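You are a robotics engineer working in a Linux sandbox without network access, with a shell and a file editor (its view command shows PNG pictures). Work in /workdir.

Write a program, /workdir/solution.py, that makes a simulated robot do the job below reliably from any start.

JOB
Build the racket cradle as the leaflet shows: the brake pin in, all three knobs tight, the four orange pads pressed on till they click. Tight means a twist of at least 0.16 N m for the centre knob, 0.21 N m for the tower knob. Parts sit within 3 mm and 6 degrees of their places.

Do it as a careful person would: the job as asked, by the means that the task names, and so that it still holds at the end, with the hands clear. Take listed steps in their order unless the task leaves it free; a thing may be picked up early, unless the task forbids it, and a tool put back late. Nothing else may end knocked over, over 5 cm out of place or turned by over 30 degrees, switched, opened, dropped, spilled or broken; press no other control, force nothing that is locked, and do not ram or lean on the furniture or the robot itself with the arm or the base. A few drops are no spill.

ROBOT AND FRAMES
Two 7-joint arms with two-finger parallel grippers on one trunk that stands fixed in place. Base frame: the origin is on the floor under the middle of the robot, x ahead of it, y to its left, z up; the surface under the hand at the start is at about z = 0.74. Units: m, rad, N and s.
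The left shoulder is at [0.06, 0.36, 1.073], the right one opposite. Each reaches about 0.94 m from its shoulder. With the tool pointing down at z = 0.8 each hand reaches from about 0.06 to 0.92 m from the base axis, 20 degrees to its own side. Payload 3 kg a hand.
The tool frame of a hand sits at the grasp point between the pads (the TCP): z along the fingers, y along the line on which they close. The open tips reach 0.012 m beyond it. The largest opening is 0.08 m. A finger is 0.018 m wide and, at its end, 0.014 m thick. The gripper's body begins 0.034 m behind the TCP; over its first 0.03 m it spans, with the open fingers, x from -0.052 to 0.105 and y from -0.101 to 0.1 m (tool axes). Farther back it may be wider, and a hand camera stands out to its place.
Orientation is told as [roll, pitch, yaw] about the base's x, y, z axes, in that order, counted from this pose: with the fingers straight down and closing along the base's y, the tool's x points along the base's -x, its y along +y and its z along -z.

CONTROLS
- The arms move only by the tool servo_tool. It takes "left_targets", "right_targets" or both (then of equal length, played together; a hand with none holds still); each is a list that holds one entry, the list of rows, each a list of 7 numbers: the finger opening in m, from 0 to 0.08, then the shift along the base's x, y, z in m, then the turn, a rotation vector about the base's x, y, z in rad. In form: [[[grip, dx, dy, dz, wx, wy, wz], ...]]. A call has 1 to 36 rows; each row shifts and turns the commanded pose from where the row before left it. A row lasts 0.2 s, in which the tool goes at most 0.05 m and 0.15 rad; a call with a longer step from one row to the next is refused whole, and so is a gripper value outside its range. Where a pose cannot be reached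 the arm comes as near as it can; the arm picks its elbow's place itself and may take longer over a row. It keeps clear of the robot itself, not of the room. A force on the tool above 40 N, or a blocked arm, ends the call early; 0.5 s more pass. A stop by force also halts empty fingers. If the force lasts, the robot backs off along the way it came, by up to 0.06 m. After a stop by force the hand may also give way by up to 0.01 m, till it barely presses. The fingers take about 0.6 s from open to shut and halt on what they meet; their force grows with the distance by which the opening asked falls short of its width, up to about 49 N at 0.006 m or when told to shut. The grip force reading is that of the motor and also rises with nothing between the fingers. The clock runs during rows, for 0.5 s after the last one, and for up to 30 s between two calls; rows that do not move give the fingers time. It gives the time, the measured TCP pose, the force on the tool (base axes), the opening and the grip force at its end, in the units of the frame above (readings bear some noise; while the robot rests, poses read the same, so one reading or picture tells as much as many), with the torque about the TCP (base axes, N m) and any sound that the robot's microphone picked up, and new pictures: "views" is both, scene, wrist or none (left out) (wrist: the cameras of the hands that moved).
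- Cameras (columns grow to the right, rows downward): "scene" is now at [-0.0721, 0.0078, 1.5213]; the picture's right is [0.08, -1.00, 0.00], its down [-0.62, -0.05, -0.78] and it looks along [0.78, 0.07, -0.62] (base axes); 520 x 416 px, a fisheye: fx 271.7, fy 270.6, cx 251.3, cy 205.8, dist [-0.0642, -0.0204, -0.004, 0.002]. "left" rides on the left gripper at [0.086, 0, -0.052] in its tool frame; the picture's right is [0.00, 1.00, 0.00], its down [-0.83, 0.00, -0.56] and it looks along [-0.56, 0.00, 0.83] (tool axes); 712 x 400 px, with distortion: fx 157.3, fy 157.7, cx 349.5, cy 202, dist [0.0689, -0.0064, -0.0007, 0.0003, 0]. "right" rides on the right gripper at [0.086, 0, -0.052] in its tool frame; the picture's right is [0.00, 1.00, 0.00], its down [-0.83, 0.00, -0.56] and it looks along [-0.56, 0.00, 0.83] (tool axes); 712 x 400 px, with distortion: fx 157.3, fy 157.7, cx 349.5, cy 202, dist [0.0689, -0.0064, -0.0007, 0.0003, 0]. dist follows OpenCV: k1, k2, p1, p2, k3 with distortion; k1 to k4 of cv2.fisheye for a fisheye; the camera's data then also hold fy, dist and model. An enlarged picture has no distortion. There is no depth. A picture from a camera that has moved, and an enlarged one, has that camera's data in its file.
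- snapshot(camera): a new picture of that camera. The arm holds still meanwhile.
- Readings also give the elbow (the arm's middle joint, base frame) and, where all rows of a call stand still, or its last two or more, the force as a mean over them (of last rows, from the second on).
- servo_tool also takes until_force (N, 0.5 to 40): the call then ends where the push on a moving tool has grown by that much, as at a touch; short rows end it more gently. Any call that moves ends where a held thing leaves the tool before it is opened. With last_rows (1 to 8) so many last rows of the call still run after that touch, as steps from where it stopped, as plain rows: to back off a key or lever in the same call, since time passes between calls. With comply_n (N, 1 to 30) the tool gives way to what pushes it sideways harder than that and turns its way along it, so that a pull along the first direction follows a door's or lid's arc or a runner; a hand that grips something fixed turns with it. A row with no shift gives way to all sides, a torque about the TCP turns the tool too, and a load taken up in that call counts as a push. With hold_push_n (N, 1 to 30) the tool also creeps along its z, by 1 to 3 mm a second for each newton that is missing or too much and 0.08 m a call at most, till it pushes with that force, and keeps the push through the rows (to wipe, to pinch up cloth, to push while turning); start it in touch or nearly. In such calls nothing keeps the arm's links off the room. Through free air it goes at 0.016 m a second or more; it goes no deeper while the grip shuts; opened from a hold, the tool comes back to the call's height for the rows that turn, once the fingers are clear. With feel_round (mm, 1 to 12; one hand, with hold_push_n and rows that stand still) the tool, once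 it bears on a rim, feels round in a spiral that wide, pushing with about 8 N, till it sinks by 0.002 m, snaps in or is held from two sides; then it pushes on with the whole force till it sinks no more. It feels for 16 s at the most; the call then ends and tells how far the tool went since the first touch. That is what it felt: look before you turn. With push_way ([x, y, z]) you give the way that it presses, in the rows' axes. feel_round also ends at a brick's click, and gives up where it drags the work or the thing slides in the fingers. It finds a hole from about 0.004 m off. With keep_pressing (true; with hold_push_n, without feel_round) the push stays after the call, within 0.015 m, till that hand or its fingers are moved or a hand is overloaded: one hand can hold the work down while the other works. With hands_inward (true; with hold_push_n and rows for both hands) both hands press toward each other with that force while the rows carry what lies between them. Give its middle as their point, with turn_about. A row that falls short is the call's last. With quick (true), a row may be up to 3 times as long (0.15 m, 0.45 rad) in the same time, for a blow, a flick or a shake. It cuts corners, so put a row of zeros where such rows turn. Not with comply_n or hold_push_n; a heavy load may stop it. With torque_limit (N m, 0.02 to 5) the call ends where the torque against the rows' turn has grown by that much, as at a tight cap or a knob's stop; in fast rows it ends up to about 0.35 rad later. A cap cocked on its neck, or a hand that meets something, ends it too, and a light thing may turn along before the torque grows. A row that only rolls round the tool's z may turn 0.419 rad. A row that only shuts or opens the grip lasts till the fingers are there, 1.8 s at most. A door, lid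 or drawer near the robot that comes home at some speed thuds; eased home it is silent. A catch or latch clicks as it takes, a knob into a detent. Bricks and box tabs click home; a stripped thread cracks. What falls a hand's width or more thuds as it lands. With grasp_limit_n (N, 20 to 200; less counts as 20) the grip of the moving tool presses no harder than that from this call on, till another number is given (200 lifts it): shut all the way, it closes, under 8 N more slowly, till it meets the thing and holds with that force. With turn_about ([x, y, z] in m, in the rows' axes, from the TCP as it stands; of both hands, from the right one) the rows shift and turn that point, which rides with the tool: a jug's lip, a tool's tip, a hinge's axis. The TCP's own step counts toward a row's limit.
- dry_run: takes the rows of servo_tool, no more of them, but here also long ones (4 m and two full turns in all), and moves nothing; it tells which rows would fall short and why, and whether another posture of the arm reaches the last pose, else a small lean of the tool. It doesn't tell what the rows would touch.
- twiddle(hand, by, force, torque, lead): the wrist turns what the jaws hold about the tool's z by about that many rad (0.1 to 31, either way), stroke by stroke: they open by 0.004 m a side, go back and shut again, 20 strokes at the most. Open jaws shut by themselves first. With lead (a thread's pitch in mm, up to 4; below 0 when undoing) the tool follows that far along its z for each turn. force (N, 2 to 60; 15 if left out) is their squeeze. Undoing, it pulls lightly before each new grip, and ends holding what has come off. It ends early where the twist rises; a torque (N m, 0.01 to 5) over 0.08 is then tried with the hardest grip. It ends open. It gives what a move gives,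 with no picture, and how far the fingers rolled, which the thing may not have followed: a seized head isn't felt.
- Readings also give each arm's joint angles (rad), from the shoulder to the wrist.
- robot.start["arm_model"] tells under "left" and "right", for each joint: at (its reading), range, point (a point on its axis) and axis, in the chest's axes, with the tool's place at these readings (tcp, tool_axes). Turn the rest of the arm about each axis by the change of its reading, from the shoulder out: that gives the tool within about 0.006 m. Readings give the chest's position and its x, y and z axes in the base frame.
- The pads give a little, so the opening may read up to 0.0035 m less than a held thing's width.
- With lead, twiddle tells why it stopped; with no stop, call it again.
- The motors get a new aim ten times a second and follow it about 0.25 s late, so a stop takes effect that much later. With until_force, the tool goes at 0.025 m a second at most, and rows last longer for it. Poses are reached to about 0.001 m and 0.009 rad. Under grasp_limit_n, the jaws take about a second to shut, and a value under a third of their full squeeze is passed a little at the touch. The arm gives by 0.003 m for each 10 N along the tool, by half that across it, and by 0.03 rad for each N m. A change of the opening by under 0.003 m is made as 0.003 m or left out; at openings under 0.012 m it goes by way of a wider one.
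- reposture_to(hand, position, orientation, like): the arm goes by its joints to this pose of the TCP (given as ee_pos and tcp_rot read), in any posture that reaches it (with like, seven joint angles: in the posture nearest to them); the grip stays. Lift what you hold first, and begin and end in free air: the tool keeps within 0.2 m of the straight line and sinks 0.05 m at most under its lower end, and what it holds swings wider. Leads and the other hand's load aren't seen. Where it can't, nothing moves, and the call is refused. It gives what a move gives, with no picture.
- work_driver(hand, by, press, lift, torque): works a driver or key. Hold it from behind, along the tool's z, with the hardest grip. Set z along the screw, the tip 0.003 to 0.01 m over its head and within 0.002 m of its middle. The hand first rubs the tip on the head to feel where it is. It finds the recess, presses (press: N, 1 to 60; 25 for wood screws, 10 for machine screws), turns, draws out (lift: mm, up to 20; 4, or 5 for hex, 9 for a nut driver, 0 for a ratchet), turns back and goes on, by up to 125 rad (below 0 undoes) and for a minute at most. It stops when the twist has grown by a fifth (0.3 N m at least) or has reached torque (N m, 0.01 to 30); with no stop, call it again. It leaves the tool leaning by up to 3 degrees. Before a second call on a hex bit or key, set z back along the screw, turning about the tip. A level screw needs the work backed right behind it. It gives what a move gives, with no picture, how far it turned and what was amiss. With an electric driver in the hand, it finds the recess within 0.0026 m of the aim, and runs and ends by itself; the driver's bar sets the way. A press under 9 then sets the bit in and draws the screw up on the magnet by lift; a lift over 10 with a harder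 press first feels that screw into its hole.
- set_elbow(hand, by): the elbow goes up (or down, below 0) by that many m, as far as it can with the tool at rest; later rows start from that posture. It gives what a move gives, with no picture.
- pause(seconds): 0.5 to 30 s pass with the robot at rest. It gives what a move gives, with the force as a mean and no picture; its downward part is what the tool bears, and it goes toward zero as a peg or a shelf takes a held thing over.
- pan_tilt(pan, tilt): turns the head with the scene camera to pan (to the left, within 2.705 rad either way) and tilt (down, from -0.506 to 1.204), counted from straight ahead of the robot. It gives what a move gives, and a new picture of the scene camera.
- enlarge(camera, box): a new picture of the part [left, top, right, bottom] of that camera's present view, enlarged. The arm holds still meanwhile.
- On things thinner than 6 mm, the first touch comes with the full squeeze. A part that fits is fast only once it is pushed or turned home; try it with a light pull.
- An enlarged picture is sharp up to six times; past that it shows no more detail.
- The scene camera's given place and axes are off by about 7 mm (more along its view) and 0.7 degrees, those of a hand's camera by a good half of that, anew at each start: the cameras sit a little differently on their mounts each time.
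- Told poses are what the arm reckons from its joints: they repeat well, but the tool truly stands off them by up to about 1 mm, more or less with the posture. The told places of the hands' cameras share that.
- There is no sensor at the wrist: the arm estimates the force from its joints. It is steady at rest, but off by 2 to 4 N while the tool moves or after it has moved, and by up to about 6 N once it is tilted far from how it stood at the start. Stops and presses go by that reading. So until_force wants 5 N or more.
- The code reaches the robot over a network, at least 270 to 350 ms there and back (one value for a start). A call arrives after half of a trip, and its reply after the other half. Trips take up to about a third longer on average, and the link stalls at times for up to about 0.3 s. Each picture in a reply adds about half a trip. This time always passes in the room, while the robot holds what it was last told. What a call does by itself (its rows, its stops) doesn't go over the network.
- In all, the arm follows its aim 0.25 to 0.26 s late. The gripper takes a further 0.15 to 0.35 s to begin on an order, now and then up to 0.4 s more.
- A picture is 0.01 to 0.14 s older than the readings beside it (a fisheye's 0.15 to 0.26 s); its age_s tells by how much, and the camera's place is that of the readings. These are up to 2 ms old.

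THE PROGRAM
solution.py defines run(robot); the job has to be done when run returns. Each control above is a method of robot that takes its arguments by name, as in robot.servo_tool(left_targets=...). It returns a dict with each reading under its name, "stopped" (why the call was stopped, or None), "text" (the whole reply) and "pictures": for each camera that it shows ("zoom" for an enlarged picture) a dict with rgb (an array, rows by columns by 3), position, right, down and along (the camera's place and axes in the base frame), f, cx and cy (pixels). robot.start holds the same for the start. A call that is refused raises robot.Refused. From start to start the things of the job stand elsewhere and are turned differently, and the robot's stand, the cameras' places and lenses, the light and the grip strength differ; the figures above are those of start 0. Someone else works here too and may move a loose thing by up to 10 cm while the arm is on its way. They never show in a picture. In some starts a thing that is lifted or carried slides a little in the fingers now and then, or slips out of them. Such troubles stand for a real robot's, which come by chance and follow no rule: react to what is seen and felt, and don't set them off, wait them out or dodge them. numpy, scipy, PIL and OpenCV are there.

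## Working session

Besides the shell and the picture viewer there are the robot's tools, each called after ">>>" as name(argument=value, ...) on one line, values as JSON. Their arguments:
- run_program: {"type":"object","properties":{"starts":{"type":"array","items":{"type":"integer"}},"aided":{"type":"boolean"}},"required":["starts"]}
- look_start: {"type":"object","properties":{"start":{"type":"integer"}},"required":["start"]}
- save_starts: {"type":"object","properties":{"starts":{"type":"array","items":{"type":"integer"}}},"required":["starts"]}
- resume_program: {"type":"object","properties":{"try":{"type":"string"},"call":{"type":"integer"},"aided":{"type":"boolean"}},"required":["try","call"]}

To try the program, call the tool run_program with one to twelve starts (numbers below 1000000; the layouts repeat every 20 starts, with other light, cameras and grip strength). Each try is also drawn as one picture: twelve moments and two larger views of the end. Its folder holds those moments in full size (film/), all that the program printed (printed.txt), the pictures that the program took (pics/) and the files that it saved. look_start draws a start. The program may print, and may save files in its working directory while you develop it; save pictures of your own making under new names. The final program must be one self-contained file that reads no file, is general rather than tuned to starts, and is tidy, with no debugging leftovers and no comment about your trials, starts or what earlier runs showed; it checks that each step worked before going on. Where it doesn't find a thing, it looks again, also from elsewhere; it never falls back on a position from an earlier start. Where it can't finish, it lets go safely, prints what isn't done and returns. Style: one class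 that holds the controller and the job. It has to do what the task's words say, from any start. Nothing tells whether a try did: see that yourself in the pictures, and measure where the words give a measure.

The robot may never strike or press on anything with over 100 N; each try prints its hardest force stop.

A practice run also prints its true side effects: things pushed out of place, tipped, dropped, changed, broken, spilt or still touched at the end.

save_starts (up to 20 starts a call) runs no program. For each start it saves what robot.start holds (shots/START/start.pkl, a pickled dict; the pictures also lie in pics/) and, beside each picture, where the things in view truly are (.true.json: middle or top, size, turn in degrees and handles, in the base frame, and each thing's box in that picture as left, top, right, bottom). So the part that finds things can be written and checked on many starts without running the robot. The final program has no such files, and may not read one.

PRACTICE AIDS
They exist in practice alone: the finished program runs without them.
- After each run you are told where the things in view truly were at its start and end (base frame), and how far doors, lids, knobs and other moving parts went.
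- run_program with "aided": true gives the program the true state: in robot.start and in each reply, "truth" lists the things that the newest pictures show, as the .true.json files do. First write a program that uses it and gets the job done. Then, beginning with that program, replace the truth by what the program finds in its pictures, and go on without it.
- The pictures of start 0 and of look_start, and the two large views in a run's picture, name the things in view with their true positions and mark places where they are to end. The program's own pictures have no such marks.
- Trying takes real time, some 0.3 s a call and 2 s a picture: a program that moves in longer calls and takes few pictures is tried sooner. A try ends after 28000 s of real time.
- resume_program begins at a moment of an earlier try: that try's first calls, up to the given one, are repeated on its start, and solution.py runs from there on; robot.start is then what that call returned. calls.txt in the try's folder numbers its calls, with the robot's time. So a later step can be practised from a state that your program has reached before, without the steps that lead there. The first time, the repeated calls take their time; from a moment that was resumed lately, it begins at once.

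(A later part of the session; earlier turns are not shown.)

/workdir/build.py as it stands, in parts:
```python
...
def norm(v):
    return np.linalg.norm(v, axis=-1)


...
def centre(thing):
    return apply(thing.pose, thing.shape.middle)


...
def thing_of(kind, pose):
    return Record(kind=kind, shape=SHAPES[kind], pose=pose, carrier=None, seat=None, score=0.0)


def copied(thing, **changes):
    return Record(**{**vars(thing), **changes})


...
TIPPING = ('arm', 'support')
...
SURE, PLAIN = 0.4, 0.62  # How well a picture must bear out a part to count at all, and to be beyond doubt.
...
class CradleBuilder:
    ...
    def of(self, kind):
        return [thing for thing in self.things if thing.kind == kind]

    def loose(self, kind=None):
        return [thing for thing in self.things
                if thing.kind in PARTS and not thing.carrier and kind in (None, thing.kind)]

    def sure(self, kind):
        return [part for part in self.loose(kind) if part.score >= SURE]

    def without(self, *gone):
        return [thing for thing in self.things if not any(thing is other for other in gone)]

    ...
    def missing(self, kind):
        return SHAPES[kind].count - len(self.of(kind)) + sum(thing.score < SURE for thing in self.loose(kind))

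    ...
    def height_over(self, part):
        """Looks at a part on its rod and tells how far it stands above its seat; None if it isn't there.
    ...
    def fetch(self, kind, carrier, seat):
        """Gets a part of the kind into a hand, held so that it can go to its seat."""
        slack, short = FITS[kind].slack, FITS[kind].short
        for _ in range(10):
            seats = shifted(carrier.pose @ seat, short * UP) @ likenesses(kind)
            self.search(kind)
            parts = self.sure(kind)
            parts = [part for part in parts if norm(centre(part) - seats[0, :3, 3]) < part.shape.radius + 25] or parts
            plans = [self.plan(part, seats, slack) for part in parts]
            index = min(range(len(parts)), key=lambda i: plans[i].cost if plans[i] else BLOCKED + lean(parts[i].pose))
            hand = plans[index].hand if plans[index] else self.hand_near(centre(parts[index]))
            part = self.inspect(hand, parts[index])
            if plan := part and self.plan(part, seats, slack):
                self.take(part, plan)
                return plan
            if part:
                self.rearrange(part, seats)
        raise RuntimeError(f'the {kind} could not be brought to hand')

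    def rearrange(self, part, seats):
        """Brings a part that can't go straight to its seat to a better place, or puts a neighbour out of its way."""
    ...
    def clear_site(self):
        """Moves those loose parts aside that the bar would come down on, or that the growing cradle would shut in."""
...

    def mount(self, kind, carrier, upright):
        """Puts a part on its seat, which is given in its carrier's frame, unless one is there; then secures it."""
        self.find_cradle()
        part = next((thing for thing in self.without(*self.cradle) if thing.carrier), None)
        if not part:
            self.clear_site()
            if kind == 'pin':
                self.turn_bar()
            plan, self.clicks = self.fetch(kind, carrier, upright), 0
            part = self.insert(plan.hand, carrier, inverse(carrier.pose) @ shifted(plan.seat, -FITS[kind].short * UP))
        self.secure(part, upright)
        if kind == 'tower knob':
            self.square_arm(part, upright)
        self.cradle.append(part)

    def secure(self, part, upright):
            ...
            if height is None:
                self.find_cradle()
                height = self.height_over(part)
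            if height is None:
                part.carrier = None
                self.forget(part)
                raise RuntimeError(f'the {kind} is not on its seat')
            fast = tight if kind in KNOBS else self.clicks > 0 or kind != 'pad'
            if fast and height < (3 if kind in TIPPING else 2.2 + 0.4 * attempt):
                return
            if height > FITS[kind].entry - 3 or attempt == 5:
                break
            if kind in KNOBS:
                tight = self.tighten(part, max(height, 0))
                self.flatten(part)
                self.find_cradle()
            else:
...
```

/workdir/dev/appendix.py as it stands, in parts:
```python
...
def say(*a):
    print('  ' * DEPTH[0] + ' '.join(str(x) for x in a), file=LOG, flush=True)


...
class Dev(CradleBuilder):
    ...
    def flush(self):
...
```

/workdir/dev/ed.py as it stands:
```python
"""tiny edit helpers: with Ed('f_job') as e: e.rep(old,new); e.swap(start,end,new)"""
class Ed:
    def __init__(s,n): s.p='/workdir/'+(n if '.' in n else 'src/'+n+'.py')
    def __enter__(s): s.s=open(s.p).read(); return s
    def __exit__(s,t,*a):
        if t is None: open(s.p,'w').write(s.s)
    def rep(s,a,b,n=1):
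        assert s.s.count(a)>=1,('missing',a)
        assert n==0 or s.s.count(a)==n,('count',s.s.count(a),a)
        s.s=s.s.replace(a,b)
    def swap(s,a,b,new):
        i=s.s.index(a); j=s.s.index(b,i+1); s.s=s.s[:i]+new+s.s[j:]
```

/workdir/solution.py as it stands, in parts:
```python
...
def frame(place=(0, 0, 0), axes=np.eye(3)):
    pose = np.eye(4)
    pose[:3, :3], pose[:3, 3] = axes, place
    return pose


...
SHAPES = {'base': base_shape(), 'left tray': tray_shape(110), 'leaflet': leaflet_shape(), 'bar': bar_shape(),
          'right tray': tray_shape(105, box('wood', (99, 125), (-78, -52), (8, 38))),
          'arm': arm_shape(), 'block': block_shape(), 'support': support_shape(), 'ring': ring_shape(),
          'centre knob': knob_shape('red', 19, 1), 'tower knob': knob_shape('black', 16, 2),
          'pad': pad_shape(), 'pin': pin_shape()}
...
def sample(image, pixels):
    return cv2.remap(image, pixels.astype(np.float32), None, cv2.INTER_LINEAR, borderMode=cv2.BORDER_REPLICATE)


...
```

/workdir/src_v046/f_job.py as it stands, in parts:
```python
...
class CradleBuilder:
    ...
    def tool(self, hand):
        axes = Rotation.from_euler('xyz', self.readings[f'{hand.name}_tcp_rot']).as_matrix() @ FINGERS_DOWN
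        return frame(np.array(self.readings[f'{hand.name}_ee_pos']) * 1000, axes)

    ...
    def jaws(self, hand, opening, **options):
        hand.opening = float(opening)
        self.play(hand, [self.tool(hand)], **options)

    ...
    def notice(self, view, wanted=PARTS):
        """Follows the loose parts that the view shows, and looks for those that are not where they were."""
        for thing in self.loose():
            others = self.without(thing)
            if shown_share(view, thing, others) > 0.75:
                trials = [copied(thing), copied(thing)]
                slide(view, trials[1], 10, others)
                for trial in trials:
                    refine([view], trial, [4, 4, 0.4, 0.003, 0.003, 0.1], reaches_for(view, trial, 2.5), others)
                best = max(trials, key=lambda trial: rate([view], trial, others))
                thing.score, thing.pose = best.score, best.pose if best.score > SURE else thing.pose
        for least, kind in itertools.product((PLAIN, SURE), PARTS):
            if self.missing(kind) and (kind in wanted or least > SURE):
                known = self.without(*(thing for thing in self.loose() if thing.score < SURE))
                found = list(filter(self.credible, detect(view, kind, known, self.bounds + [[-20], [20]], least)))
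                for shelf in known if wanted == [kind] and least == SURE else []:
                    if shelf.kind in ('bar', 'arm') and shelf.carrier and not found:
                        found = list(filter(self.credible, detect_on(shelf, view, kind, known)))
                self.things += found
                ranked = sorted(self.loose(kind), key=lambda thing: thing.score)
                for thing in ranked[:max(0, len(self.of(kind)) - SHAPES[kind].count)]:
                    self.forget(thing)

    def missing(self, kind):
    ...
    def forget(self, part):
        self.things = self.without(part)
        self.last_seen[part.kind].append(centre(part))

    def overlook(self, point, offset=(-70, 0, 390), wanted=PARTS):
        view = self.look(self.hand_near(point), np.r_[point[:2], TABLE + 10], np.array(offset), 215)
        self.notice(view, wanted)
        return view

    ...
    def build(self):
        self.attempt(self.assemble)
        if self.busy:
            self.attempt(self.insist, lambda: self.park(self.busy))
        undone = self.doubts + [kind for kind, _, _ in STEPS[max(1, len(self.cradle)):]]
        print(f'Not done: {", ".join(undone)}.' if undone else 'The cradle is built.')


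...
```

```bash
cd /workdir; export OMP_NUM_THREADS=1 OPENBLAS_NUM_THREADS=1; python - <<'E'
exec(open('/workdir/dev/ed.py').read())
with Ed('f_job') as e:
    e.rep('''            parts = self.sure(kind)
            parts = [part for part in parts if norm(centre(part) - seats[0, :3, 3]) < part.shape.radius + 25] or parts
''','''            stuck = [part for part in self.sure(kind) if norm(centre(part) - seats[0, :3, 3]) < part.shape.radius + 25]
            parts = stuck or self.sure(kind)
''')
    e.rep('''            if part:
                self.rearrange(part, seats)
        raise''','''            if part:
                self.rearrange(part, seats)
            elif stuck:
                raise RuntimeError(f'the {kind} has moved on its seat')
        raise''')
    e.rep('''    def mount(self, kind, carrier, upright):
''','''    def already_on(self, kind, carrier, seat):
        """The part that is on a seat but not yet secured, or None; one lost near the seat may have dropped onto it."""
        part = next((thing for thing in self.without(*self.cradle) if thing.carrier), None)
        guess = copied(thing_of(kind, carrier.pose @ seat), carrier=carrier, seat=seat, score=1.0)
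        near = any(norm((spot - centre(guess))[:2]) < guess.shape.radius + 60 for spot in self.last_seen[kind][-2:])
        if part or not (near and self.missing(kind)):
            return part
        known, self.things = self.things, self.things + [guess]
        try:
            height = self.height_over(guess)
        finally:
            self.things = known
        if height is None:
            return None
        doubtful = [thing for thing in self.loose(kind) if thing.score < SURE and len(self.of(kind)) == guess.shape.count]
        self.things, self.clicks = self.without(*doubtful[:1]) + [guess], 0
        return guess

    def mount(self, kind, carrier, upright):
''')
    e.rep('''        part = next((thing for thing in self.without(*self.cradle) if thing.carrier), None)
        if not part:
            self.clear_site()''','''        part = self.already_on(kind, carrier, upright)
        if not part:
            self.clear_site()''')
    e.rep('''height < (3 if kind in TIPPING else 2.2 + 0.4 * attempt):''','''height < (4.5 if kind == 'pad' else 3 if kind in TIPPING else 2.2 + 0.4 * attempt):''')
E
sed -n 100,135p dev/appendix.py; sed -n 160,182p dev/appendix.py; grep -n "^STEPS" -A12 src/*.py | cut -d- -f3- | cut -c1-140
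```

```text
        return v

    def mount(self, kind, *a, **k):
        self.flush()
        n = sum(bool(t.carrier) for t in self.things)
        state = {k: v for k, v in vars(self).items() if k not in ('robot', 'last', 'pending')}
        state['readings'] = {k: v for k, v in self.readings.items() if k not in ('pictures', 'truth')}
        pickle.dump(state, open('state_%04d.pkl' % Dev.count, 'wb'))
        say('=== STEP', n, kind, 'resume at call', Dev.count, 'cpu %.0f' % time.process_time())
        if STOP_AFTER is not None and n >= STOP_AFTER:
            raise LookupError('dev stop')
        return super().mount(kind, *a, **k)

    def survey(self):
        if self.robot.start['clock'] > 1:
            import glob
            def miss(f):
                r = pickle.load(open(f, 'rb'))['readings']
                return sum(np.abs(np.subtract(r[k], self.robot.start[k])).sum() for k in ('left_joint angles', 'right_joint angles')) + abs(r['clock'] - self.robot.start['clock']) / 1000
            RESUME = min(glob.glob('/workdir/runs/*_%s/state_*.pkl' % os.getcwd().split('_')[-1])[::-1], key=miss)
            say('resumed from', RESUME, miss(RESUME))
            self.last_seen, self.blanks = {k: [] for k in PARTS}, {k: [] for k in PARTS}
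            vars(self).update(pickle.load(open(RESUME, 'rb')))
            self.readings.update(self.robot.start)
            Dev.count = int(RESUME[-8:-4])
            for t in self.things: t.shape = SHAPES[t.kind]
            for h in self.hands: h.bias = getattr(h, 'bias', np.zeros(3))
            self.clicks = 0
            for t in self.things:
                if t.kind in TIPPING and t.carrier and getattr(t, 'seat', None) is None:
                    x = np.sign(apply(inverse(t.carrier.pose), t.pose[:3, 3])[0])
                    t.seat = frame((160 * x, 0, 62 if t.kind == 'arm' else 72), rot(0, 0, 0 if x > 0 else np.pi))
            for t in self.of('tower knob'):
                if t.carrier: self.flatten(t)
            return
        super().survey()
            say('<', name, '' if r is None else short(r), *after, 'cpu %.1f' % (time.process_time() - t) if time.process_time() - t > 1 else '')
        return r
    setattr(Dev, name, wrapped)


AFTER = ('inspect', 'track', 'height_over', 'take')
QUIET = set('insist askew missing credible sure take_tint assemble attempt foreseen touches outlets plan viewpoint access cost_of in_reach free_places withdraw arrive draw_up check_hold has_room reaches legs route swing_to call tool joints width play move feel_down lift jaws ground posture_for outline_points routes picture hand_near of loose without effort new_hand carry_along steps build travel look flush survey free_spots'.split())
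for _name in [n for n in dir(CradleBuilder) if not n.startswith('_') and n not in QUIET and callable(getattr(CradleBuilder, n)) and not isinstance(vars(CradleBuilder).get(n), staticmethod)]:
    traced(_name)


def run(robot):
    dev = Dev(robot)
    try:
        dev.build()
    except Exception:
        say(traceback.format_exc())
        print(traceback.format_exc()[-700:])
    dev.flush()
    for t in dev.things: say('  end', short(t))
    import resource
    print('calls', Dev.count, 'clock %.0f' % dev.readings['clock'], 'cpu %.0f' % time.process_time(), 'MB', resource.getrusage(0).ru_maxrss // 1000)
src/e_reach.py:181:STEPS = [('base', None, None), ('ring', 0, frame(40 * Z)), ('bar', 0, frame(49 * Z)), ('pin', 0, frame((55, 0, 22))),
         ('centre knob', 0, frame(61 * Z))]
src/e_reach.py:183:STEPS += [(kind, 2, frame(axes=rot(0, 0, yaw)) @ frame((x, 0, z)))
          for kind, x, z in (('block', 149, 12), ('arm', 160, 62), ('support', 160, 72), ('tower knob', 160, 84))
          for yaw in (0, HALF_TURN)]
88.5, 88.5)]

# Where a part can be held, best first: the point, the line on which the fingers close (None: any diameter), the width.
HOLDS = {'ring': [((0, 0, 4.5), None, 46)],
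         'bar': [((0, 0, 6), Y, 45), ((-25, 0, 6), Y, 45), ((25, 0, 6), Y, 45)],
         'pin': [((0, 0, z), None, 18) for z in (49, 53, 44)] + [((0, 0, z), None, 8) for z in (24, 16)],
         'centre knob': [((0, 0, 12), None, 38)],
         'tower knob': [((0, 0, 12), None, 32)],
         'block': [((0, 0, z), axis, width) for z in (47, 25, 3) for axis, width in ((Y, 32), (X, 46))]
         + [((0, 0, 25), Z, 50)],
         'arm': [((-10, 0, 5), X, 48), ((3, 0, 5), Y, 40)],
         'support': [((-10, 0, 6), Y, 26), ((0, 0, 6), Y, 26), ((-50, 0, 42), Y, 17), ((-20.5, 0, 6), X, 69),
                     ((-20.5, 0, 12), X, 69), ((-11, 0, 6), Z, 12)],
```

```bash
cd /workdir; export OMP_NUM_THREADS=1 OPENBLAS_NUM_THREADS=1; python - <<'E'
exec(open('/workdir/dev/ed.py').read())
s=open('/workdir/src/f_job.py').read()
a=s.index("    def already_on("); b=s.index("    def mount(")
new='''    def already_on(self, kind, carrier, seat):
        """The part that is on a seat but not yet secured, or None; one lost near the seat may have dropped onto it."""
        part = next((thing for thing in self.without(*self.cradle) if thing.carrier), None)
        guess = copied(thing_of(kind, carrier.pose @ seat), carrier=carrier, seat=seat)
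        near = any(norm((spot - centre(guess))[:2]) < guess.shape.radius + 60 for spot in self.last_seen[kind][-2:])
        if part or not (near and self.missing(kind)):
            return part
        self.things.append(guess)
        if self.height_over(guess) is None:
            self.things = self.without(guess)
            return None
        self.forget_surplus(kind)
        self.clicks = 0
        return guess

'''
with Ed('f_job') as e:
    e.rep(s[a:b],new)
    e.rep('''                ranked = sorted(self.loose(kind), key=lambda thing: thing.score)
                for thing in ranked[:max(0, len(self.of(kind)) - SHAPES[kind].count)]:
                    self.forget(thing)
''','''                self.forget_surplus(kind)
''')
    e.rep('''    def overlook(self''','''    def forget_surplus(self, kind):
        """Forgets the least certain loose parts, if more of a kind are known than the kit holds."""
        ranked = sorted(self.loose(kind), key=lambda thing: thing.score)
        for thing in ranked[:max(0, len(self.of(kind)) - SHAPES[kind].count)]:
            self.forget(thing)

    def overlook(self''')
E
cat > dev/x_drop.py <<'E'


# ---- experiment: score empty seats, and let go of parts on their way down
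import random
RNG = random.Random(os.getcwd())
_rate, SCORES = rate, []
def rate(views, thing, things):
    s = _rate(views, thing, things)
    SCORES.append(s)
    return s


class Drop(Dev):
    seen_steps, dropped, inserting = set(), set(), False

    def already_on(self, kind, carrier, seat):
        step = len(self.cradle)
        if step not in self.seen_steps and step in PROBE:
            self.seen_steps.add(step)
            guess = copied(thing_of(kind, carrier.pose @ seat), carrier=carrier, seat=seat)
            self.things.append(guess)
            del SCORES[:]
            try:
                h = self.height_over(guess)
                say('EMPTY', kind, h, 'max score %.2f' % max(SCORES))
            finally:
                self.things = self.without(guess)
        del SCORES[:]
        part = super().already_on(kind, carrier, seat)
        if SCORES: say('GUESS', kind, bool(part), 'max score %.2f' % max(SCORES))
        return part

    def insert(self, *a):
        self.inserting = True
        try:
            return super().insert(*a)
        finally:
            self.inserting = False

    def feel_down(self, hand, goal, force=7.0, step=4.0):
        n = len(self.cradle)
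        if self.inserting and hand.held and step == 2 and n in DROPS and n not in self.dropped:
            self.dropped.add(n)
            share, now = RNG.choice((0, 0.25, 0.5, 0.75)), self.tool(hand)
            if share: super().feel_down(hand, frame(now[:3, 3] + share * (goal - now)[:3, 3], now[:3, :3]), force, step)
            part, hand.held = hand.held, None
            say('LETGO', part.kind, share)
            self.last_seen[part.kind].append(self.tool(hand)[:3, 3])
            self.jaws(hand, hand.room)
            raise RuntimeError(f'the {part.kind} was let go (experiment)')
        return super().feel_down(hand, goal, force, step)


KINDS = [[1], [2], [3], [4], [5, 6], [7, 8], [9, 10], [11, 12], [13, 14, 15, 16]]
DROPS = {RNG.choice(k) for k in RNG.sample(KINDS, 5)}
PROBE = {RNG.choice(k) for k in KINDS}
Dev0, Dev = Dev, None
def run(robot):
    global Dev
    Dev = Dev0
    dev = Drop(robot)
    try:
        dev.build()
    except Exception:
        say(traceback.format_exc())
        print(traceback.format_exc()[-700:])
    dev.flush()
Dev = Dev0
E
python dev/mk.py extra=x_drop.py; python -c "import os; os.chdir('/tmp'); import sys; sys.path.insert(0,'/workdir'); import solution as s; print(s.DROPS,s.PROBE, len(s.STEPS))"
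```

```text
built 2647 lines {'extra': 'x_drop.py'}
{1, 2, 6, 11, 14} {1, 2, 3, 4, 6, 8, 10, 12, 16} 17
```

>>> run_program(starts=[160,161,162,163,164,165,166,167,170,171,174,177], aided=true)

```text
start 160: the program ran to its end; ended at 2356 s after 1079 calls; force stops 0; side effects: none; picture: runs/048_start160/film.png
truly, at the start (base frame, m): cradle base middle [0.436, 0.152, 0.78], turned 160.0 degrees; thrust ring middle [0.53, -0.251, 0.752], turned -79.0 degrees; turntable bar middle [0.664, 0.1, 0.79], turned -96.0 degrees; brake pin middle [0.364, -0.248, 0.757], turned -17.0 degrees; tower block middle [0.382, -0.336, 0.773], turned 118.0 degrees; shoulder arm middle [0.57, 0.423, 0.776], turned 2.0 degrees; head support middle [0.353, 0.478, 0.775], turned 69.0 degrees; tower block middle [0.468, -0.322, 0.773], turned 57.0 degrees; shoulder arm middle [0.455, 0.419, 0.776], turned 2.0 degrees; head support middle [0.36, 0.365, 0.775], turned -88.0 degrees; centre knob middle [0.602, -0.19, 0.757], turned 90.0 degrees; tower knob middle [0.455, -0.205, 0.757], turned 90.0 degrees; shoulder pad middle [0.482, -0.12, 0.752], turned -9.0 degrees; shoulder pad middle [0.531, -0.182, 0.761], turned -109.0 degrees; tower knob middle [0.357, -0.187, 0.757], turned 65.0 degrees; shoulder pad middle [0.538, -0.33, 0.761], turned 127.0 degrees
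truly, at the end (base frame, m): cradle base middle [0.435, 0.152, 0.78], turned 160.0 degrees; thrust ring middle [0.436, 0.152, 0.784], turned -68.0 degrees; turntable bar middle [0.435, 0.153, 0.839], turned -20.0 degrees; brake pin middle [0.383, 0.171, 0.792], turned 153.0 degrees; tower block middle [0.295, 0.204, 0.826], turned 160.0 degrees; shoulder arm middle [0.557, 0.108, 0.879], turned -20.0 degrees; head support middle [0.567, 0.105, 0.888], turned -24.0 degrees; tower block middle [0.575, 0.102, 0.826], turned -20.0 degrees; shoulder arm middle [0.314, 0.197, 0.879], turned 160.0 degrees; head support middle [0.305, 0.201, 0.888], turned 161.0 degrees; centre knob middle [0.435, 0.152, 0.81], turned -35.0 degrees; tower knob middle [0.285, 0.208, 0.882], turned 28.0 degrees; shoulder pad middle [0.511, 0.033, 0.753], turned 114.0 degrees; shoulder pad middle [0.377, 0.268, 0.905], turned -76.0 degrees; tower knob middle [0.585, 0.098, 0.882], turned 28.0 degrees; shoulder pad middle [0.494, 0.038, 0.905], turned 163.0 degrees
Setback: the ring was let go (experiment).
Setback: the pin was let go (experiment).
Setback: the arm was let go (experiment).
Setback: the support slipped out of the fingers.
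Setback: the tower knob was let go (experiment).
Setback: the pad was let go (experiment).
Setback: the pad slipped out of the fingers.
Setback: no way is found to take the pad.
Setback: no way is found to take the pad.
Setback: no way is found to take the pad.
Setback: no way is found to take the pad.
Setback: no way is found to take the pad.
Setback: no way is found to take the pad.
Setback: no way is found to take the pad.
Broke off: there were too many setbacks.
Not done: pad.

start 161: the program ran to its end; ended at 2326 s after 1021 calls; force stops 0; side effects: none; picture: runs/048_start161/film.png
truly, at the start (base frame, m): cradle base middle [0.577, 0.127, 0.78], turned 130.0 degrees; thrust ring middle [0.752, -0.205, 0.752], turned 90.0 degrees; turntable bar middle [0.775, 0.134, 0.79], turned -103.0 degrees; brake pin middle [0.537, -0.184, 0.757], turned -10.0 degrees; tower block middle [0.68, -0.149, 0.773], turned -90.0 degrees; shoulder arm middle [0.754, 0.459, 0.776], turned -1.0 degrees; head support middle [0.543, 0.518, 0.775], turned -91.0 degrees; tower block middle [0.596, -0.308, 0.773], turned -159.0 degrees; shoulder arm middle [0.639, 0.462, 0.776], turned -1.0 degrees; head support middle [0.541, 0.413, 0.775], turned -91.0 degrees; centre knob middle [0.691, -0.286, 0.757], turned 3.0 degrees; tower knob middle [0.521, -0.248, 0.757], turned -101.0 degrees; shoulder pad middle [0.528, -0.111, 0.761], turned -97.0 degrees; shoulder pad middle [0.622, -0.201, 0.761], turned -138.0 degrees; tower knob middle [0.759, -0.309, 0.757], turned 178.0 degrees; shoulder pad middle [0.529, -0.302, 0.761], turned 27.0 degrees
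truly, at the end (base frame, m): cradle base middle [0.577, 0.126, 0.78], turned 129.0 degrees; thrust ring middle [0.576, 0.126, 0.784], turned 117.0 degrees; turntable bar middle [0.577, 0.126, 0.839], turned -51.0 degrees; brake pin middle [0.542, 0.17, 0.792], turned 137.0 degrees; tower block middle [0.484, 0.242, 0.826], turned -50.0 degrees; shoulder arm middle [0.659, 0.026, 0.879], turned -51.0 degrees; head support middle [0.489, 0.235, 0.888], turned 125.0 degrees; tower block middle [0.672, 0.011, 0.826], turned 126.0 degrees; shoulder arm middle [0.497, 0.227, 0.879], turned 129.0 degrees; head support middle [0.666, 0.018, 0.888], turned -55.0 degrees; centre knob middle [0.577, 0.126, 0.81], turned -114.0 degrees; tower knob middle [0.477, 0.251, 0.882], turned -120.0 degrees; shoulder pad middle [0.587, 0.254, 0.905], turned -65.0 degrees; shoulder pad middle [0.449, 0.145, 0.905], turned -99.0 degrees; tower knob middle [0.678, 0.002, 0.882], turned 154.0 degrees; shoulder pad middle [0.706, 0.108, 0.905], turned 173.0 degrees
Setback: the ring was let go (experiment).
Setback: the bar was let go (experiment).
Setback: the centre knob slipped out of the fingers.
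Setback: the centre knob was let go (experiment).
Setback: the block slipped out of the fingers.
Setback: the block was let go (experiment).
Setback: the tower knob was let go (experiment).
Setback: the pad slipped out of the fingers.
The cradle is built.

start 162: the program ran to its end; ended at 2907 s after 1211 calls; force stops 0; side effects: none; picture: runs/048_start162/film.png
truly, at the start (base frame, m): cradle base middle [0.55, 0.13, 0.78], turned 169.0 degrees; thrust ring middle [0.693, -0.256, 0.752], turned 87.0 degrees; turntable bar middle [0.722, 0.091, 0.79], turned 93.0 degrees; brake pin middle [0.689, -0.321, 0.776], turned 87.0 degrees; tower block middle [0.486, -0.264, 0.773], turned 87.0 degrees; shoulder arm middle [0.684, 0.452, 0.776], turned 7.0 degrees; head support middle [0.467, 0.48, 0.775], turned -83.0 degrees; tower block middle [0.629, -0.355, 0.773], turned -75.0 degrees; shoulder arm middle [0.57, 0.439, 0.776], turned 7.0 degrees; head support middle [0.48, 0.376, 0.775], turned -83.0 degrees; centre knob middle [0.697, -0.191, 0.757], turned 87.0 degrees; tower knob middle [0.538, -0.236, 0.757], turned -90.0 degrees; shoulder pad middle [0.556, -0.151, 0.761], turned 92.0 degrees; shoulder pad middle [0.459, -0.196, 0.761], turned -118.0 degrees; tower knob middle [0.519, -0.344, 0.757], turned 66.0 degrees; shoulder pad middle [0.62, -0.297, 0.761], turned 111.0 degrees
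truly, at the end (base frame, m): cradle base middle [0.55, 0.13, 0.78], turned 169.0 degrees; thrust ring middle [0.549, 0.129, 0.784], turned 87.0 degrees; turntable bar middle [0.549, 0.129, 0.839], turned 168.0 degrees; brake pin middle [0.496, 0.14, 0.793], turned 123.0 degrees; tower block middle [0.695, 0.099, 0.826], turned 168.0 degrees; shoulder arm middle [0.676, 0.104, 0.879], turned -12.0 degrees; head support middle [0.412, 0.157, 0.888], turned 167.0 degrees; tower block middle [0.403, 0.158, 0.826], turned -13.0 degrees; shoulder arm middle [0.422, 0.155, 0.879], turned 168.0 degrees; head support middle [0.686, 0.101, 0.888], turned -15.0 degrees; centre knob middle [0.55, 0.13, 0.81], turned -37.0 degrees; tower knob middle [0.392, 0.161, 0.882], turned -102.0 degrees; shoulder pad middle [0.475, 0.234, 0.905], turned 105.0 degrees; shoulder pad middle [0.438, 0.062, 0.905], turned -97.0 degrees; tower knob middle [0.706, 0.097, 0.882], turned 68.0 degrees; shoulder pad middle [0.661, 0.197, 0.905], turned 132.0 degrees
Setback: the ring was let go (experiment).
Setback: the block was let go (experiment).
Setback: the block slipped out of the fingers.
Setback: the block slipped out of the fingers.
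Setback: the block slipped out of the fingers.
Setback: the arm was let go (experiment).
Setback: the support slipped out of the fingers.
Setback: the support slipped out of the fingers.
Setback: the support was let go (experiment).
Setback: the tower knob was let go (experiment).
The cradle is built.

start 163: the program ran to its end; ended at 2262 s after 967 calls; force stops 0; side effects: none; picture: runs/048_start163/film.png
truly, at the start (base frame, m): cradle base middle [0.668, 0.174, 0.78], turned -93.0 degrees; thrust ring middle [0.752, -0.205, 0.752], turned 90.0 degrees; turntable bar middle [0.807, 0.13, 0.79], turned -92.0 degrees; brake pin middle [0.517, -0.222, 0.757], turned 58.0 degrees; tower block middle [0.682, -0.139, 0.773], turned 105.0 degrees; shoulder arm middle [0.738, 0.464, 0.776], turned 6.0 degrees; head support middle [0.487, 0.569, 0.772], turned 115.0 degrees; tower block middle [0.67, -0.305, 0.773], turned 99.0 degrees; shoulder arm middle [0.624, 0.453, 0.776], turned 6.0 degrees; head support middle [0.536, 0.4, 0.775], turned 113.0 degrees; centre knob middle [0.761, -0.136, 0.757], turned -65.0 degrees; tower knob middle [0.605, -0.155, 0.757], turned 90.0 degrees; shoulder pad middle [0.548, -0.118, 0.761], turned -175.0 degrees; shoulder pad middle [0.6, -0.292, 0.761], turned -58.0 degrees; tower knob middle [0.534, -0.282, 0.757], turned -48.0 degrees; shoulder pad middle [0.637, -0.205, 0.761], turned 137.0 degrees
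truly, at the end (base frame, m): cradle base middle [0.661, 0.169, 0.78], turned -88.0 degrees; thrust ring middle [0.661, 0.169, 0.784], turned -11.0 degrees; turntable bar middle [0.661, 0.168, 0.839], turned -87.0 degrees; brake pin middle [0.663, 0.114, 0.793], turned 102.0 degrees; tower block middle [0.654, 0.317, 0.826], turned -87.0 degrees; shoulder arm middle [0.666, 0.039, 0.879], turned -87.0 degrees; head support middle [0.666, 0.029, 0.888], turned -85.0 degrees; tower block middle [0.667, 0.019, 0.826], turned 93.0 degrees; shoulder arm middle [0.654, 0.298, 0.879], turned 93.0 degrees; head support middle [0.654, 0.308, 0.888], turned 89.0 degrees; centre knob middle [0.661, 0.169, 0.81], turned -62.0 degrees; tower knob middle [0.668, 0.009, 0.882], turned 74.0 degrees; shoulder pad middle [0.577, 0.069, 0.905], turned -161.0 degrees; shoulder pad middle [0.568, 0.259, 0.906], turned -59.0 degrees; tower knob middle [0.653, 0.328, 0.882], turned -67.0 degrees; shoulder pad middle [0.744, 0.267, 0.906], turned 152.0 degrees
Setback: the ring was let go (experiment).
Setback: the bar was let go (experiment).
Setback: the support was let go (experiment).
Setback: the tower knob was let go (experiment).
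Setback: the pad slipped out of the fingers.
Setback: the pad was let go (experiment).
The cradle is built.

start 164: the program ran to its end; ended at 2223 s after 966 calls; force stops 0; side effects: none; picture: runs/048_start164/film.png
truly, at the start (base frame, m): cradle base middle [0.441, 0.172, 0.78], turned -149.0 degrees; thrust ring middle [0.602, -0.255, 0.752], turned 90.0 degrees; turntable bar middle [0.656, 0.099, 0.79], turned -79.0 degrees; brake pin middle [0.57, -0.329, 0.772], turned 149.0 degrees; tower block middle [0.536, -0.236, 0.773], turned 43.0 degrees; shoulder arm middle [0.57, 0.455, 0.776], turned 1.0 degrees; head support middle [0.357, 0.503, 0.775], turned -89.0 degrees; tower block middle [0.53, -0.309, 0.773], turned -91.0 degrees; shoulder arm middle [0.455, 0.452, 0.776], turned 1.0 degrees; head support middle [0.359, 0.398, 0.775], turned -89.0 degrees; centre knob middle [0.602, -0.19, 0.757], turned 90.0 degrees; tower knob middle [0.455, -0.205, 0.757], turned 90.0 degrees; shoulder pad middle [0.57, -0.135, 0.753], turned 47.0 degrees; shoulder pad middle [0.406, -0.242, 0.761], turned -166.0 degrees; tower knob middle [0.455, -0.305, 0.757], turned 90.0 degrees; shoulder pad middle [0.383, -0.281, 0.761], turned 90.0 degrees
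truly, at the end (base frame, m): cradle base middle [0.441, 0.172, 0.78], turned -149.0 degrees; thrust ring middle [0.441, 0.172, 0.784], turned 140.0 degrees; turntable bar middle [0.441, 0.172, 0.839], turned 31.0 degrees; brake pin middle [0.394, 0.143, 0.792], turned -150.0 degrees; tower block middle [0.314, 0.094, 0.826], turned 29.0 degrees; shoulder arm middle [0.552, 0.239, 0.879], turned 32.0 degrees; head support middle [0.323, 0.099, 0.888], turned -149.0 degrees; tower block middle [0.568, 0.248, 0.826], turned -149.0 degrees; shoulder arm middle [0.332, 0.105, 0.879], turned -149.0 degrees; head support middle [0.561, 0.244, 0.888], turned 28.0 degrees; centre knob middle [0.441, 0.172, 0.81], turned 106.0 degrees; tower knob middle [0.304, 0.089, 0.882], turned 79.0 degrees; shoulder pad middle [0.569, 0.145, 0.906], turned 30.0 degrees; shoulder pad middle [0.316, 0.198, 0.905], turned -133.0 degrees; tower knob middle [0.578, 0.254, 0.882], turned 128.0 degrees; shoulder pad middle [0.407, 0.047, 0.905], turned 107.0 degrees
Setback: the ring was let go (experiment).
Setback: the centre knob was let go (experiment).
Setback: the block was let go (experiment).
Setback: the arm was let go (experiment).
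Setback: the tower knob was let go (experiment).
Setback: the pad has moved.
The cradle is built.

start 165: the program ran to its end; ended at 2305 s after 1038 calls; force stops 0; side effects: none; picture: runs/048_start165/film.png
truly, at the start (base frame, m): cradle base middle [0.426, 0.144, 0.78], turned 128.0 degrees; thrust ring middle [0.583, -0.217, 0.752], turned -159.0 degrees; turntable bar middle [0.639, 0.14, 0.79], turned -96.0 degrees; brake pin middle [0.418, -0.158, 0.757], turned -69.0 degrees; tower block middle [0.53, -0.149, 0.773], turned -90.0 degrees; shoulder arm middle [0.61, 0.49, 0.776], turned 176.0 degrees; head support middle [0.393, 0.523, 0.775], turned -95.0 degrees; tower block middle [0.548, -0.305, 0.773], turned 32.0 degrees; shoulder arm middle [0.486, 0.568, 0.776], turned -12.0 degrees; head support middle [0.471, 0.391, 0.775], turned 60.0 degrees; centre knob middle [0.602, -0.14, 0.757], turned 90.0 degrees; tower knob middle [0.364, -0.273, 0.757], turned -29.0 degrees; shoulder pad middle [0.364, -0.115, 0.761], turned -80.0 degrees; shoulder pad middle [0.478, -0.251, 0.761], turned 0.0 degrees; tower knob middle [0.418, -0.257, 0.757], turned 0.0 degrees; shoulder pad middle [0.49, -0.207, 0.761], turned 175.0 degrees
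truly, at the end (base frame, m): cradle base middle [0.426, 0.144, 0.78], turned 128.0 degrees; thrust ring middle [0.426, 0.144, 0.784], turned -155.0 degrees; turntable bar middle [0.426, 0.144, 0.839], turned -52.0 degrees; brake pin middle [0.391, 0.187, 0.792], turned -169.0 degrees; tower block middle [0.519, 0.029, 0.826], turned -54.0 degrees; shoulder arm middle [0.345, 0.246, 0.879], turned 128.0 degrees; head support middle [0.339, 0.254, 0.888], turned 127.0 degrees; tower block middle [0.332, 0.261, 0.826], turned 128.0 degrees; shoulder arm middle [0.507, 0.043, 0.879], turned -52.0 degrees; head support middle [0.513, 0.035, 0.888], turned -52.0 degrees; centre knob middle [0.426, 0.144, 0.81], turned 115.0 degrees; tower knob middle [0.525, 0.019, 0.882], turned -72.0 degrees; shoulder pad middle [0.416, 0.016, 0.906], turned -71.0 degrees; shoulder pad middle [0.436, 0.272, 0.905], turned 31.0 degrees; tower knob middle [0.326, 0.27, 0.882], turned 21.0 degrees; shoulder pad middle [0.298, 0.164, 0.905], turned -126.0 degrees
Setback: the ring was let go (experiment).
Setback: the pin slipped out of the fingers.
Setback: the centre knob was let go (experiment).
Setback: the block was let go (experiment).
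Setback: the support was let go (experiment).
Setback: the tower knob was let go (experiment).
The cradle is built.

start 166: the program ran to its end; ended at 2487 s after 1095 calls; force stops 0; side effects: none; picture: runs/048_start166/film.png
truly, at the start (base frame, m): cradle base middle [0.481, 0.207, 0.78], turned -108.0 degrees; thrust ring middle [0.581, -0.289, 0.752], turned -56.0 degrees; turntable bar middle [0.69, 0.131, 0.79], turned 78.0 degrees; brake pin middle [0.422, -0.144, 0.757], turned -78.0 degrees; tower block middle [0.581, -0.144, 0.773], turned 73.0 degrees; shoulder arm middle [0.646, 0.478, 0.776], turned -2.0 degrees; head support middle [0.375, 0.582, 0.767], turned 67.0 degrees; tower block middle [0.576, -0.212, 0.773], turned -16.0 degrees; shoulder arm middle [0.531, 0.482, 0.776], turned -2.0 degrees; head support middle [0.437, 0.498, 0.775], turned 54.0 degrees; centre knob middle [0.641, -0.143, 0.757], turned 88.0 degrees; tower knob middle [0.509, -0.198, 0.757], turned 34.0 degrees; shoulder pad middle [0.516, -0.1, 0.761], turned -146.0 degrees; shoulder pad middle [0.448, -0.191, 0.761], turned 174.0 degrees; tower knob middle [0.491, -0.254, 0.757], turned 88.0 degrees; shoulder pad middle [0.408, -0.211, 0.761], turned 0.0 degrees
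truly, at the end (base frame, m): cradle base middle [0.481, 0.207, 0.78], turned -108.0 degrees; thrust ring middle [0.48, 0.207, 0.784], turned -54.0 degrees; turntable bar middle [0.481, 0.208, 0.839], turned 72.0 degrees; brake pin middle [0.464, 0.155, 0.793], turned -83.0 degrees; tower block middle [0.529, 0.349, 0.826], turned 73.0 degrees; shoulder arm middle [0.44, 0.085, 0.879], turned -108.0 degrees; head support middle [0.437, 0.075, 0.888], turned -110.0 degrees; tower block middle [0.434, 0.066, 0.826], turned 71.0 degrees; shoulder arm middle [0.522, 0.33, 0.879], turned 72.0 degrees; head support middle [0.525, 0.34, 0.888], turned 68.0 degrees; centre knob middle [0.481, 0.207, 0.81], turned -14.0 degrees; tower knob middle [0.532, 0.359, 0.882], turned 63.0 degrees; shoulder pad middle [0.535, 0.091, 0.905], turned -138.0 degrees; shoulder pad middle [0.595, 0.269, 0.905], turned 177.0 degrees; tower knob middle [0.431, 0.056, 0.882], turned 34.0 degrees; shoulder pad middle [0.428, 0.324, 0.905], turned 55.0 degrees
Setback: the ring was let go (experiment).
Setback: the arm slipped out of the fingers.
Setback: the centre knob was let go (experiment).
Setback: the block slipped out of the fingers.
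Setback: the arm was let go (experiment).
Setback: the support was let go (experiment).
Setback: the tower knob was let go (experiment).
The cradle is built.

start 167: the program ran to its end; ended at 2273 s after 983 calls; force stops 0; side effects: none; picture: runs/048_start167/film.png
truly, at the start (base frame, m): cradle base middle [0.565, 0.022, 0.78], turned -68.0 degrees; thrust ring middle [0.752, -0.255, 0.752], turned 90.0 degrees; turntable bar middle [0.768, 0.094, 0.79], turned 70.0 degrees; brake pin middle [0.55, -0.198, 0.757], turned -2.0 degrees; tower block middle [0.67, -0.247, 0.773], turned 162.0 degrees; shoulder arm middle [0.721, 0.432, 0.776], turned -4.0 degrees; head support middle [0.513, 0.5, 0.775], turned -94.0 degrees; tower block middle [0.704, -0.348, 0.773], turned 174.0 degrees; shoulder arm middle [0.607, 0.44, 0.776], turned -4.0 degrees; head support middle [0.507, 0.395, 0.775], turned -94.0 degrees; centre knob middle [0.752, -0.19, 0.757], turned 90.0 degrees; tower knob middle [0.77, -0.349, 0.757], turned 99.0 degrees; shoulder pad middle [0.462, -0.12, 0.752], turned 37.0 degrees; shoulder pad middle [0.512, -0.197, 0.761], turned -9.0 degrees; tower knob middle [0.596, -0.266, 0.757], turned -17.0 degrees; shoulder pad middle [0.511, -0.307, 0.761], turned -62.0 degrees
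truly, at the end (base frame, m): cradle base middle [0.565, 0.022, 0.78], turned -68.0 degrees; thrust ring middle [0.565, 0.022, 0.784], turned 109.0 degrees; turntable bar middle [0.565, 0.023, 0.839], turned 112.0 degrees; brake pin middle [0.586, -0.028, 0.792], turned 119.0 degrees; tower block middle [0.621, -0.115, 0.826], turned 112.0 degrees; shoulder arm middle [0.614, -0.097, 0.879], turned -67.0 degrees; head support middle [0.512, 0.153, 0.888], turned 110.0 degrees; tower block middle [0.509, 0.161, 0.826], turned -68.0 degrees; shoulder arm middle [0.516, 0.143, 0.879], turned 112.0 degrees; head support middle [0.618, -0.106, 0.888], turned -71.0 degrees; centre knob middle [0.565, 0.022, 0.81], turned 105.0 degrees; tower knob middle [0.625, -0.125, 0.882], turned 118.0 degrees; shoulder pad middle [0.682, -0.03, 0.906], turned 85.0 degrees; shoulder pad middle [0.519, -0.098, 0.906], turned 6.0 degrees; tower knob middle [0.505, 0.171, 0.882], turned 0.0 degrees; shoulder pad middle [0.447, 0.078, 0.905], turned -18.0 degrees
Setback: the ring was let go (experiment).
Setback: the centre knob was let go (experiment).
Setback: the block was let go (experiment).
Setback: the tower knob was let go (experiment).
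Setback: the pad was let go (experiment).
The cradle is built.

start 170: the program ran to its end; ended at 2607 s after 1106 calls; force stops 0; side effects: none; picture: runs/048_start170/film.png
truly, at the start (base frame, m): cradle base middle [0.431, 0.084, 0.78], turned -117.0 degrees; thrust ring middle [0.592, -0.223, 0.752], turned -90.0 degrees; turntable bar middle [0.627, 0.117, 0.79], turned -78.0 degrees; brake pin middle [0.541, -0.282, 0.756], turned -16.0 degrees; tower block middle [0.475, -0.144, 0.773], turned -91.0 degrees; shoulder arm middle [0.586, 0.487, 0.776], turned 7.0 degrees; head support middle [0.369, 0.515, 0.775], turned -83.0 degrees; tower block middle [0.517, -0.211, 0.773], turned 4.0 degrees; shoulder arm middle [0.472, 0.473, 0.776], turned 7.0 degrees; head support middle [0.387, 0.365, 0.775], turned -9.0 degrees; centre knob middle [0.602, -0.14, 0.757], turned 90.0 degrees; tower knob middle [0.38, -0.17, 0.757], turned -113.0 degrees; shoulder pad middle [0.483, -0.086, 0.753], turned -24.0 degrees; shoulder pad middle [0.438, -0.211, 0.761], turned 91.0 degrees; tower knob middle [0.455, -0.255, 0.757], turned 90.0 degrees; shoulder pad middle [0.498, -0.299, 0.761], turned -87.0 degrees
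truly, at the end (base frame, m): cradle base middle [0.433, 0.081, 0.78], turned -119.0 degrees; thrust ring middle [0.433, 0.081, 0.784], turned -15.0 degrees; turntable bar middle [0.433, 0.08, 0.839], turned -119.0 degrees; brake pin middle [0.407, 0.032, 0.792], turned -20.0 degrees; tower block middle [0.505, 0.21, 0.826], turned -117.0 degrees; shoulder arm middle [0.496, 0.194, 0.879], turned 60.0 degrees; head support middle [0.365, -0.042, 0.888], turned -118.0 degrees; tower block middle [0.362, -0.051, 0.826], turned 59.0 degrees; shoulder arm middle [0.37, -0.032, 0.879], turned -119.0 degrees; head support middle [0.5, 0.203, 0.888], turned 58.0 degrees; centre knob middle [0.433, 0.081, 0.81], turned 107.0 degrees; tower knob middle [0.511, 0.22, 0.882], turned -117.0 degrees; shoulder pad middle [0.464, -0.044, 0.905], turned -65.0 degrees; shoulder pad middle [0.31, 0.041, 0.906], turned 97.0 degrees; tower knob middle [0.356, -0.06, 0.882], turned 64.0 degrees; shoulder pad middle [0.402, 0.207, 0.905], turned -45.0 degrees
Setback: the bar was let go (experiment).
Setback: the centre knob was let go (experiment).
Setback: the support was let go (experiment).
Setback: the tower knob was let go (experiment).
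Setback: the pad was let go (experiment).
The cradle is built.

start 171: the program ran to its end; ended at 3447 s after 1472 calls; force stops 0; side effects: rc pad3 on the floor; picture: runs/048_start171/film.png
truly, at the start (base frame, m): cradle base middle [0.597, 0.182, 0.78], turned -44.0 degrees; thrust ring middle [0.752, -0.205, 0.752], turned 90.0 degrees; turntable bar middle [0.81, 0.108, 0.79], turned -80.0 degrees; brake pin middle [0.69, -0.256, 0.757], turned -63.0 degrees; tower block middle [0.68, -0.149, 0.773], turned -90.0 degrees; shoulder arm middle [0.727, 0.478, 0.776], turned 8.0 degrees; head support middle [0.491, 0.611, 0.752], turned -171.0 degrees; tower block middle [0.547, -0.282, 0.773], turned -171.0 degrees; shoulder arm middle [0.613, 0.462, 0.776], turned 8.0 degrees; head support middle [0.524, 0.398, 0.775], turned -82.0 degrees; centre knob middle [0.732, -0.144, 0.757], turned -85.0 degrees; tower knob middle [0.623, -0.14, 0.757], turned -179.0 degrees; shoulder pad middle [0.473, -0.238, 0.753], turned 70.0 degrees; shoulder pad middle [0.58, -0.21, 0.761], turned -29.0 degrees; tower knob middle [0.631, -0.235, 0.757], turned 176.0 degrees; shoulder pad middle [0.609, -0.299, 0.761], turned -159.0 degrees
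truly, at the end (base frame, m): cradle base middle [0.596, 0.183, 0.78], turned -44.0 degrees; thrust ring middle [0.596, 0.182, 0.784], turned 42.0 degrees; turntable bar middle [0.597, 0.183, 0.839], turned -45.0 degrees; brake pin middle [0.636, 0.145, 0.793], turned 88.0 degrees; tower block middle [0.702, 0.078, 0.826], turned -45.0 degrees; shoulder arm middle [0.687, 0.091, 0.879], turned -46.0 degrees; head support middle [0.498, 0.281, 0.888], turned 134.0 degrees; tower block middle [0.492, 0.288, 0.826], turned 133.0 degrees; shoulder arm middle [0.506, 0.274, 0.879], turned 134.0 degrees; head support middle [0.695, 0.084, 0.888], turned -49.0 degrees; centre knob middle [0.596, 0.183, 0.81], turned -50.0 degrees; tower knob middle [0.709, 0.069, 0.882], turned 175.0 degrees; shoulder pad middle [0.18, -0.03, 0.058], turned 90.0 degrees; shoulder pad middle [0.6, 0.054, 0.905], turned -27.0 degrees; tower knob middle [0.484, 0.297, 0.882], turned 158.0 degrees; shoulder pad middle [0.726, 0.177, 0.905], turned -145.0 degrees
Setback: the bar was let go (experiment).
Setback: the centre knob was let go (experiment).
Setback: the block was let go (experiment).
Setback: the support was let go (experiment).
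Setback: the pad slipped out of the fingers.
Setback: the pad slipped out of the fingers.
Setback: the pad was let go (experiment).
Broke off: no pad is to be seen on the table.
Not done: pad, pad.

start 174: the program ran to its end; ended at 2565 s after 1104 calls; force stops 0; side effects: none; picture: runs/048_start174/film.png
truly, at the start (base frame, m): cradle base middle [0.614, 0.221, 0.78], turned -28.0 degrees; thrust ring middle [0.802, -0.155, 0.752], turned 90.0 degrees; turntable bar middle [0.838, 0.155, 0.79], turned -84.0 degrees; brake pin middle [0.784, -0.239, 0.757], turned 75.0 degrees; tower block middle [0.73, -0.099, 0.773], turned -90.0 degrees; shoulder arm middle [0.792, 0.579, 0.776], turned -7.0 degrees; head support middle [0.583, 0.567, 0.775], turned -92.0 degrees; tower block middle [0.73, -0.209, 0.773], turned -90.0 degrees; shoulder arm middle [0.678, 0.511, 0.776], turned -2.0 degrees; head support middle [0.58, 0.481, 0.775], turned -49.0 degrees; centre knob middle [0.802, -0.09, 0.757], turned 90.0 degrees; tower knob middle [0.74, -0.157, 0.757], turned -3.0 degrees; shoulder pad middle [0.606, -0.072, 0.761], turned -118.0 degrees; shoulder pad middle [0.659, -0.254, 0.761], turned 117.0 degrees; tower knob middle [0.655, -0.205, 0.757], turned 90.0 degrees; shoulder pad middle [0.668, -0.128, 0.761], turned 64.0 degrees
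truly, at the end (base frame, m): cradle base middle [0.609, 0.219, 0.78], turned -25.0 degrees; thrust ring middle [0.609, 0.219, 0.784], turned 46.0 degrees; turntable bar middle [0.609, 0.219, 0.839], turned -26.0 degrees; brake pin middle [0.658, 0.195, 0.793], turned 144.0 degrees; tower block middle [0.742, 0.152, 0.826], turned -26.0 degrees; shoulder arm middle [0.725, 0.161, 0.879], turned -27.0 degrees; head support middle [0.485, 0.282, 0.888], turned 156.0 degrees; tower block middle [0.476, 0.286, 0.826], turned -26.0 degrees; shoulder arm middle [0.494, 0.277, 0.879], turned 153.0 degrees; head support middle [0.735, 0.157, 0.888], turned -30.0 degrees; centre knob middle [0.609, 0.219, 0.81], turned -47.0 degrees; tower knob middle [0.466, 0.29, 0.882], turned -12.0 degrees; shoulder pad middle [0.565, 0.339, 0.905], turned -72.0 degrees; shoulder pad middle [0.734, 0.255, 0.905], turned 153.0 degrees; tower knob middle [0.753, 0.148, 0.882], turned 85.0 degrees; shoulder pad middle [0.654, 0.099, 0.905], turned 66.0 degrees
Setback: the ring was let go (experiment).
Setback: the centre knob was let go (experiment).
Setback: the arm was let go (experiment).
Setback: the support was let go (experiment).
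Setback: the tower knob was let go (experiment).
The cradle is built.

start 177: the program ran to its end; ended at 11141 s after 5288 calls; force stops 1, the hardest at 40 N; side effects: rc nut0 on the floor; picture: runs/048_start177/film.png
truly, at the start (base frame, m): cradle base middle [0.414, 0.001, 0.78], turned 114.0 degrees; thrust ring middle [0.552, -0.405, 0.752], turned 90.0 degrees; turntable bar middle [0.595, -0.103, 0.79], turned -94.0 degrees; brake pin middle [0.361, -0.405, 0.757], turned 136.0 degrees; tower block middle [0.48, -0.349, 0.773], turned -90.0 degrees; shoulder arm middle [0.537, 0.295, 0.776], turned 7.0 degrees; head support middle [0.343, 0.344, 0.775], turned -81.0 degrees; tower block middle [0.501, -0.508, 0.773], turned -90.0 degrees; shoulder arm middle [0.423, 0.28, 0.776], turned 7.0 degrees; head support middle [0.348, 0.195, 0.775], turned 94.0 degrees; centre knob middle [0.552, -0.34, 0.757], turned 90.0 degrees; tower knob middle [0.482, -0.437, 0.757], turned -67.0 degrees; shoulder pad middle [0.295, -0.286, 0.753], turned 74.0 degrees; shoulder pad middle [0.308, -0.414, 0.761], turned 82.0 degrees; tower knob middle [0.405, -0.455, 0.757], turned 90.0 degrees; shoulder pad middle [0.415, -0.414, 0.761], turned 86.0 degrees
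truly, at the end (base frame, m): cradle base middle [0.414, 0.001, 0.78], turned 114.0 degrees; thrust ring middle [0.414, 0.0, 0.784], turned 71.0 degrees; turntable bar middle [0.414, 0.0, 0.839], turned -65.0 degrees; brake pin middle [0.391, 0.051, 0.792], turned -41.0 degrees; tower block middle [0.353, 0.136, 0.826], turned -66.0 degrees; shoulder arm middle [0.467, -0.114, 0.879], turned -66.0 degrees; head support middle [0.471, -0.124, 0.889], turned -66.0 degrees; tower block middle [0.477, -0.135, 0.826], turned -66.0 degrees; shoulder arm middle [0.361, 0.118, 0.879], turned 115.0 degrees; head support middle [0.357, 0.127, 0.888], turned 117.0 degrees; centre knob middle [0.414, 0.001, 0.81], turned 129.0 degrees; tower knob middle [-0.951, -0.302, 0.015], turned 17.0 degrees; shoulder pad middle [0.295, -0.286, 0.753], turned 74.0 degrees; shoulder pad middle [0.308, -0.414, 0.761], turned 83.0 degrees; tower knob middle [0.348, 0.146, 0.882], turned 111.0 degrees; shoulder pad middle [0.415, -0.414, 0.761], turned 86.0 degrees
Setback: the ring was let go (experiment).
Setback: the bar was let go (experiment).
Setback: the pin was let go (experiment).
Setback: the block was let go (experiment).
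Setback: the tower knob was let go (experiment).
Setback: the tower knob could not be brought to hand.
Setback: the tower knob could not be brought to hand.
Setback: the right arm finds no way.
Setback: the tower knob could not be brought to hand.
Setback: the tower knob has moved.
Setback: the tower knob could not be brought to hand.
Setback: the tower knob could not be brought to hand.
Setback: the tower knob could not be brought to hand.
Broke off: there were too many setbacks.
Not done: tower knob, pad, pad, pad, pad.
```

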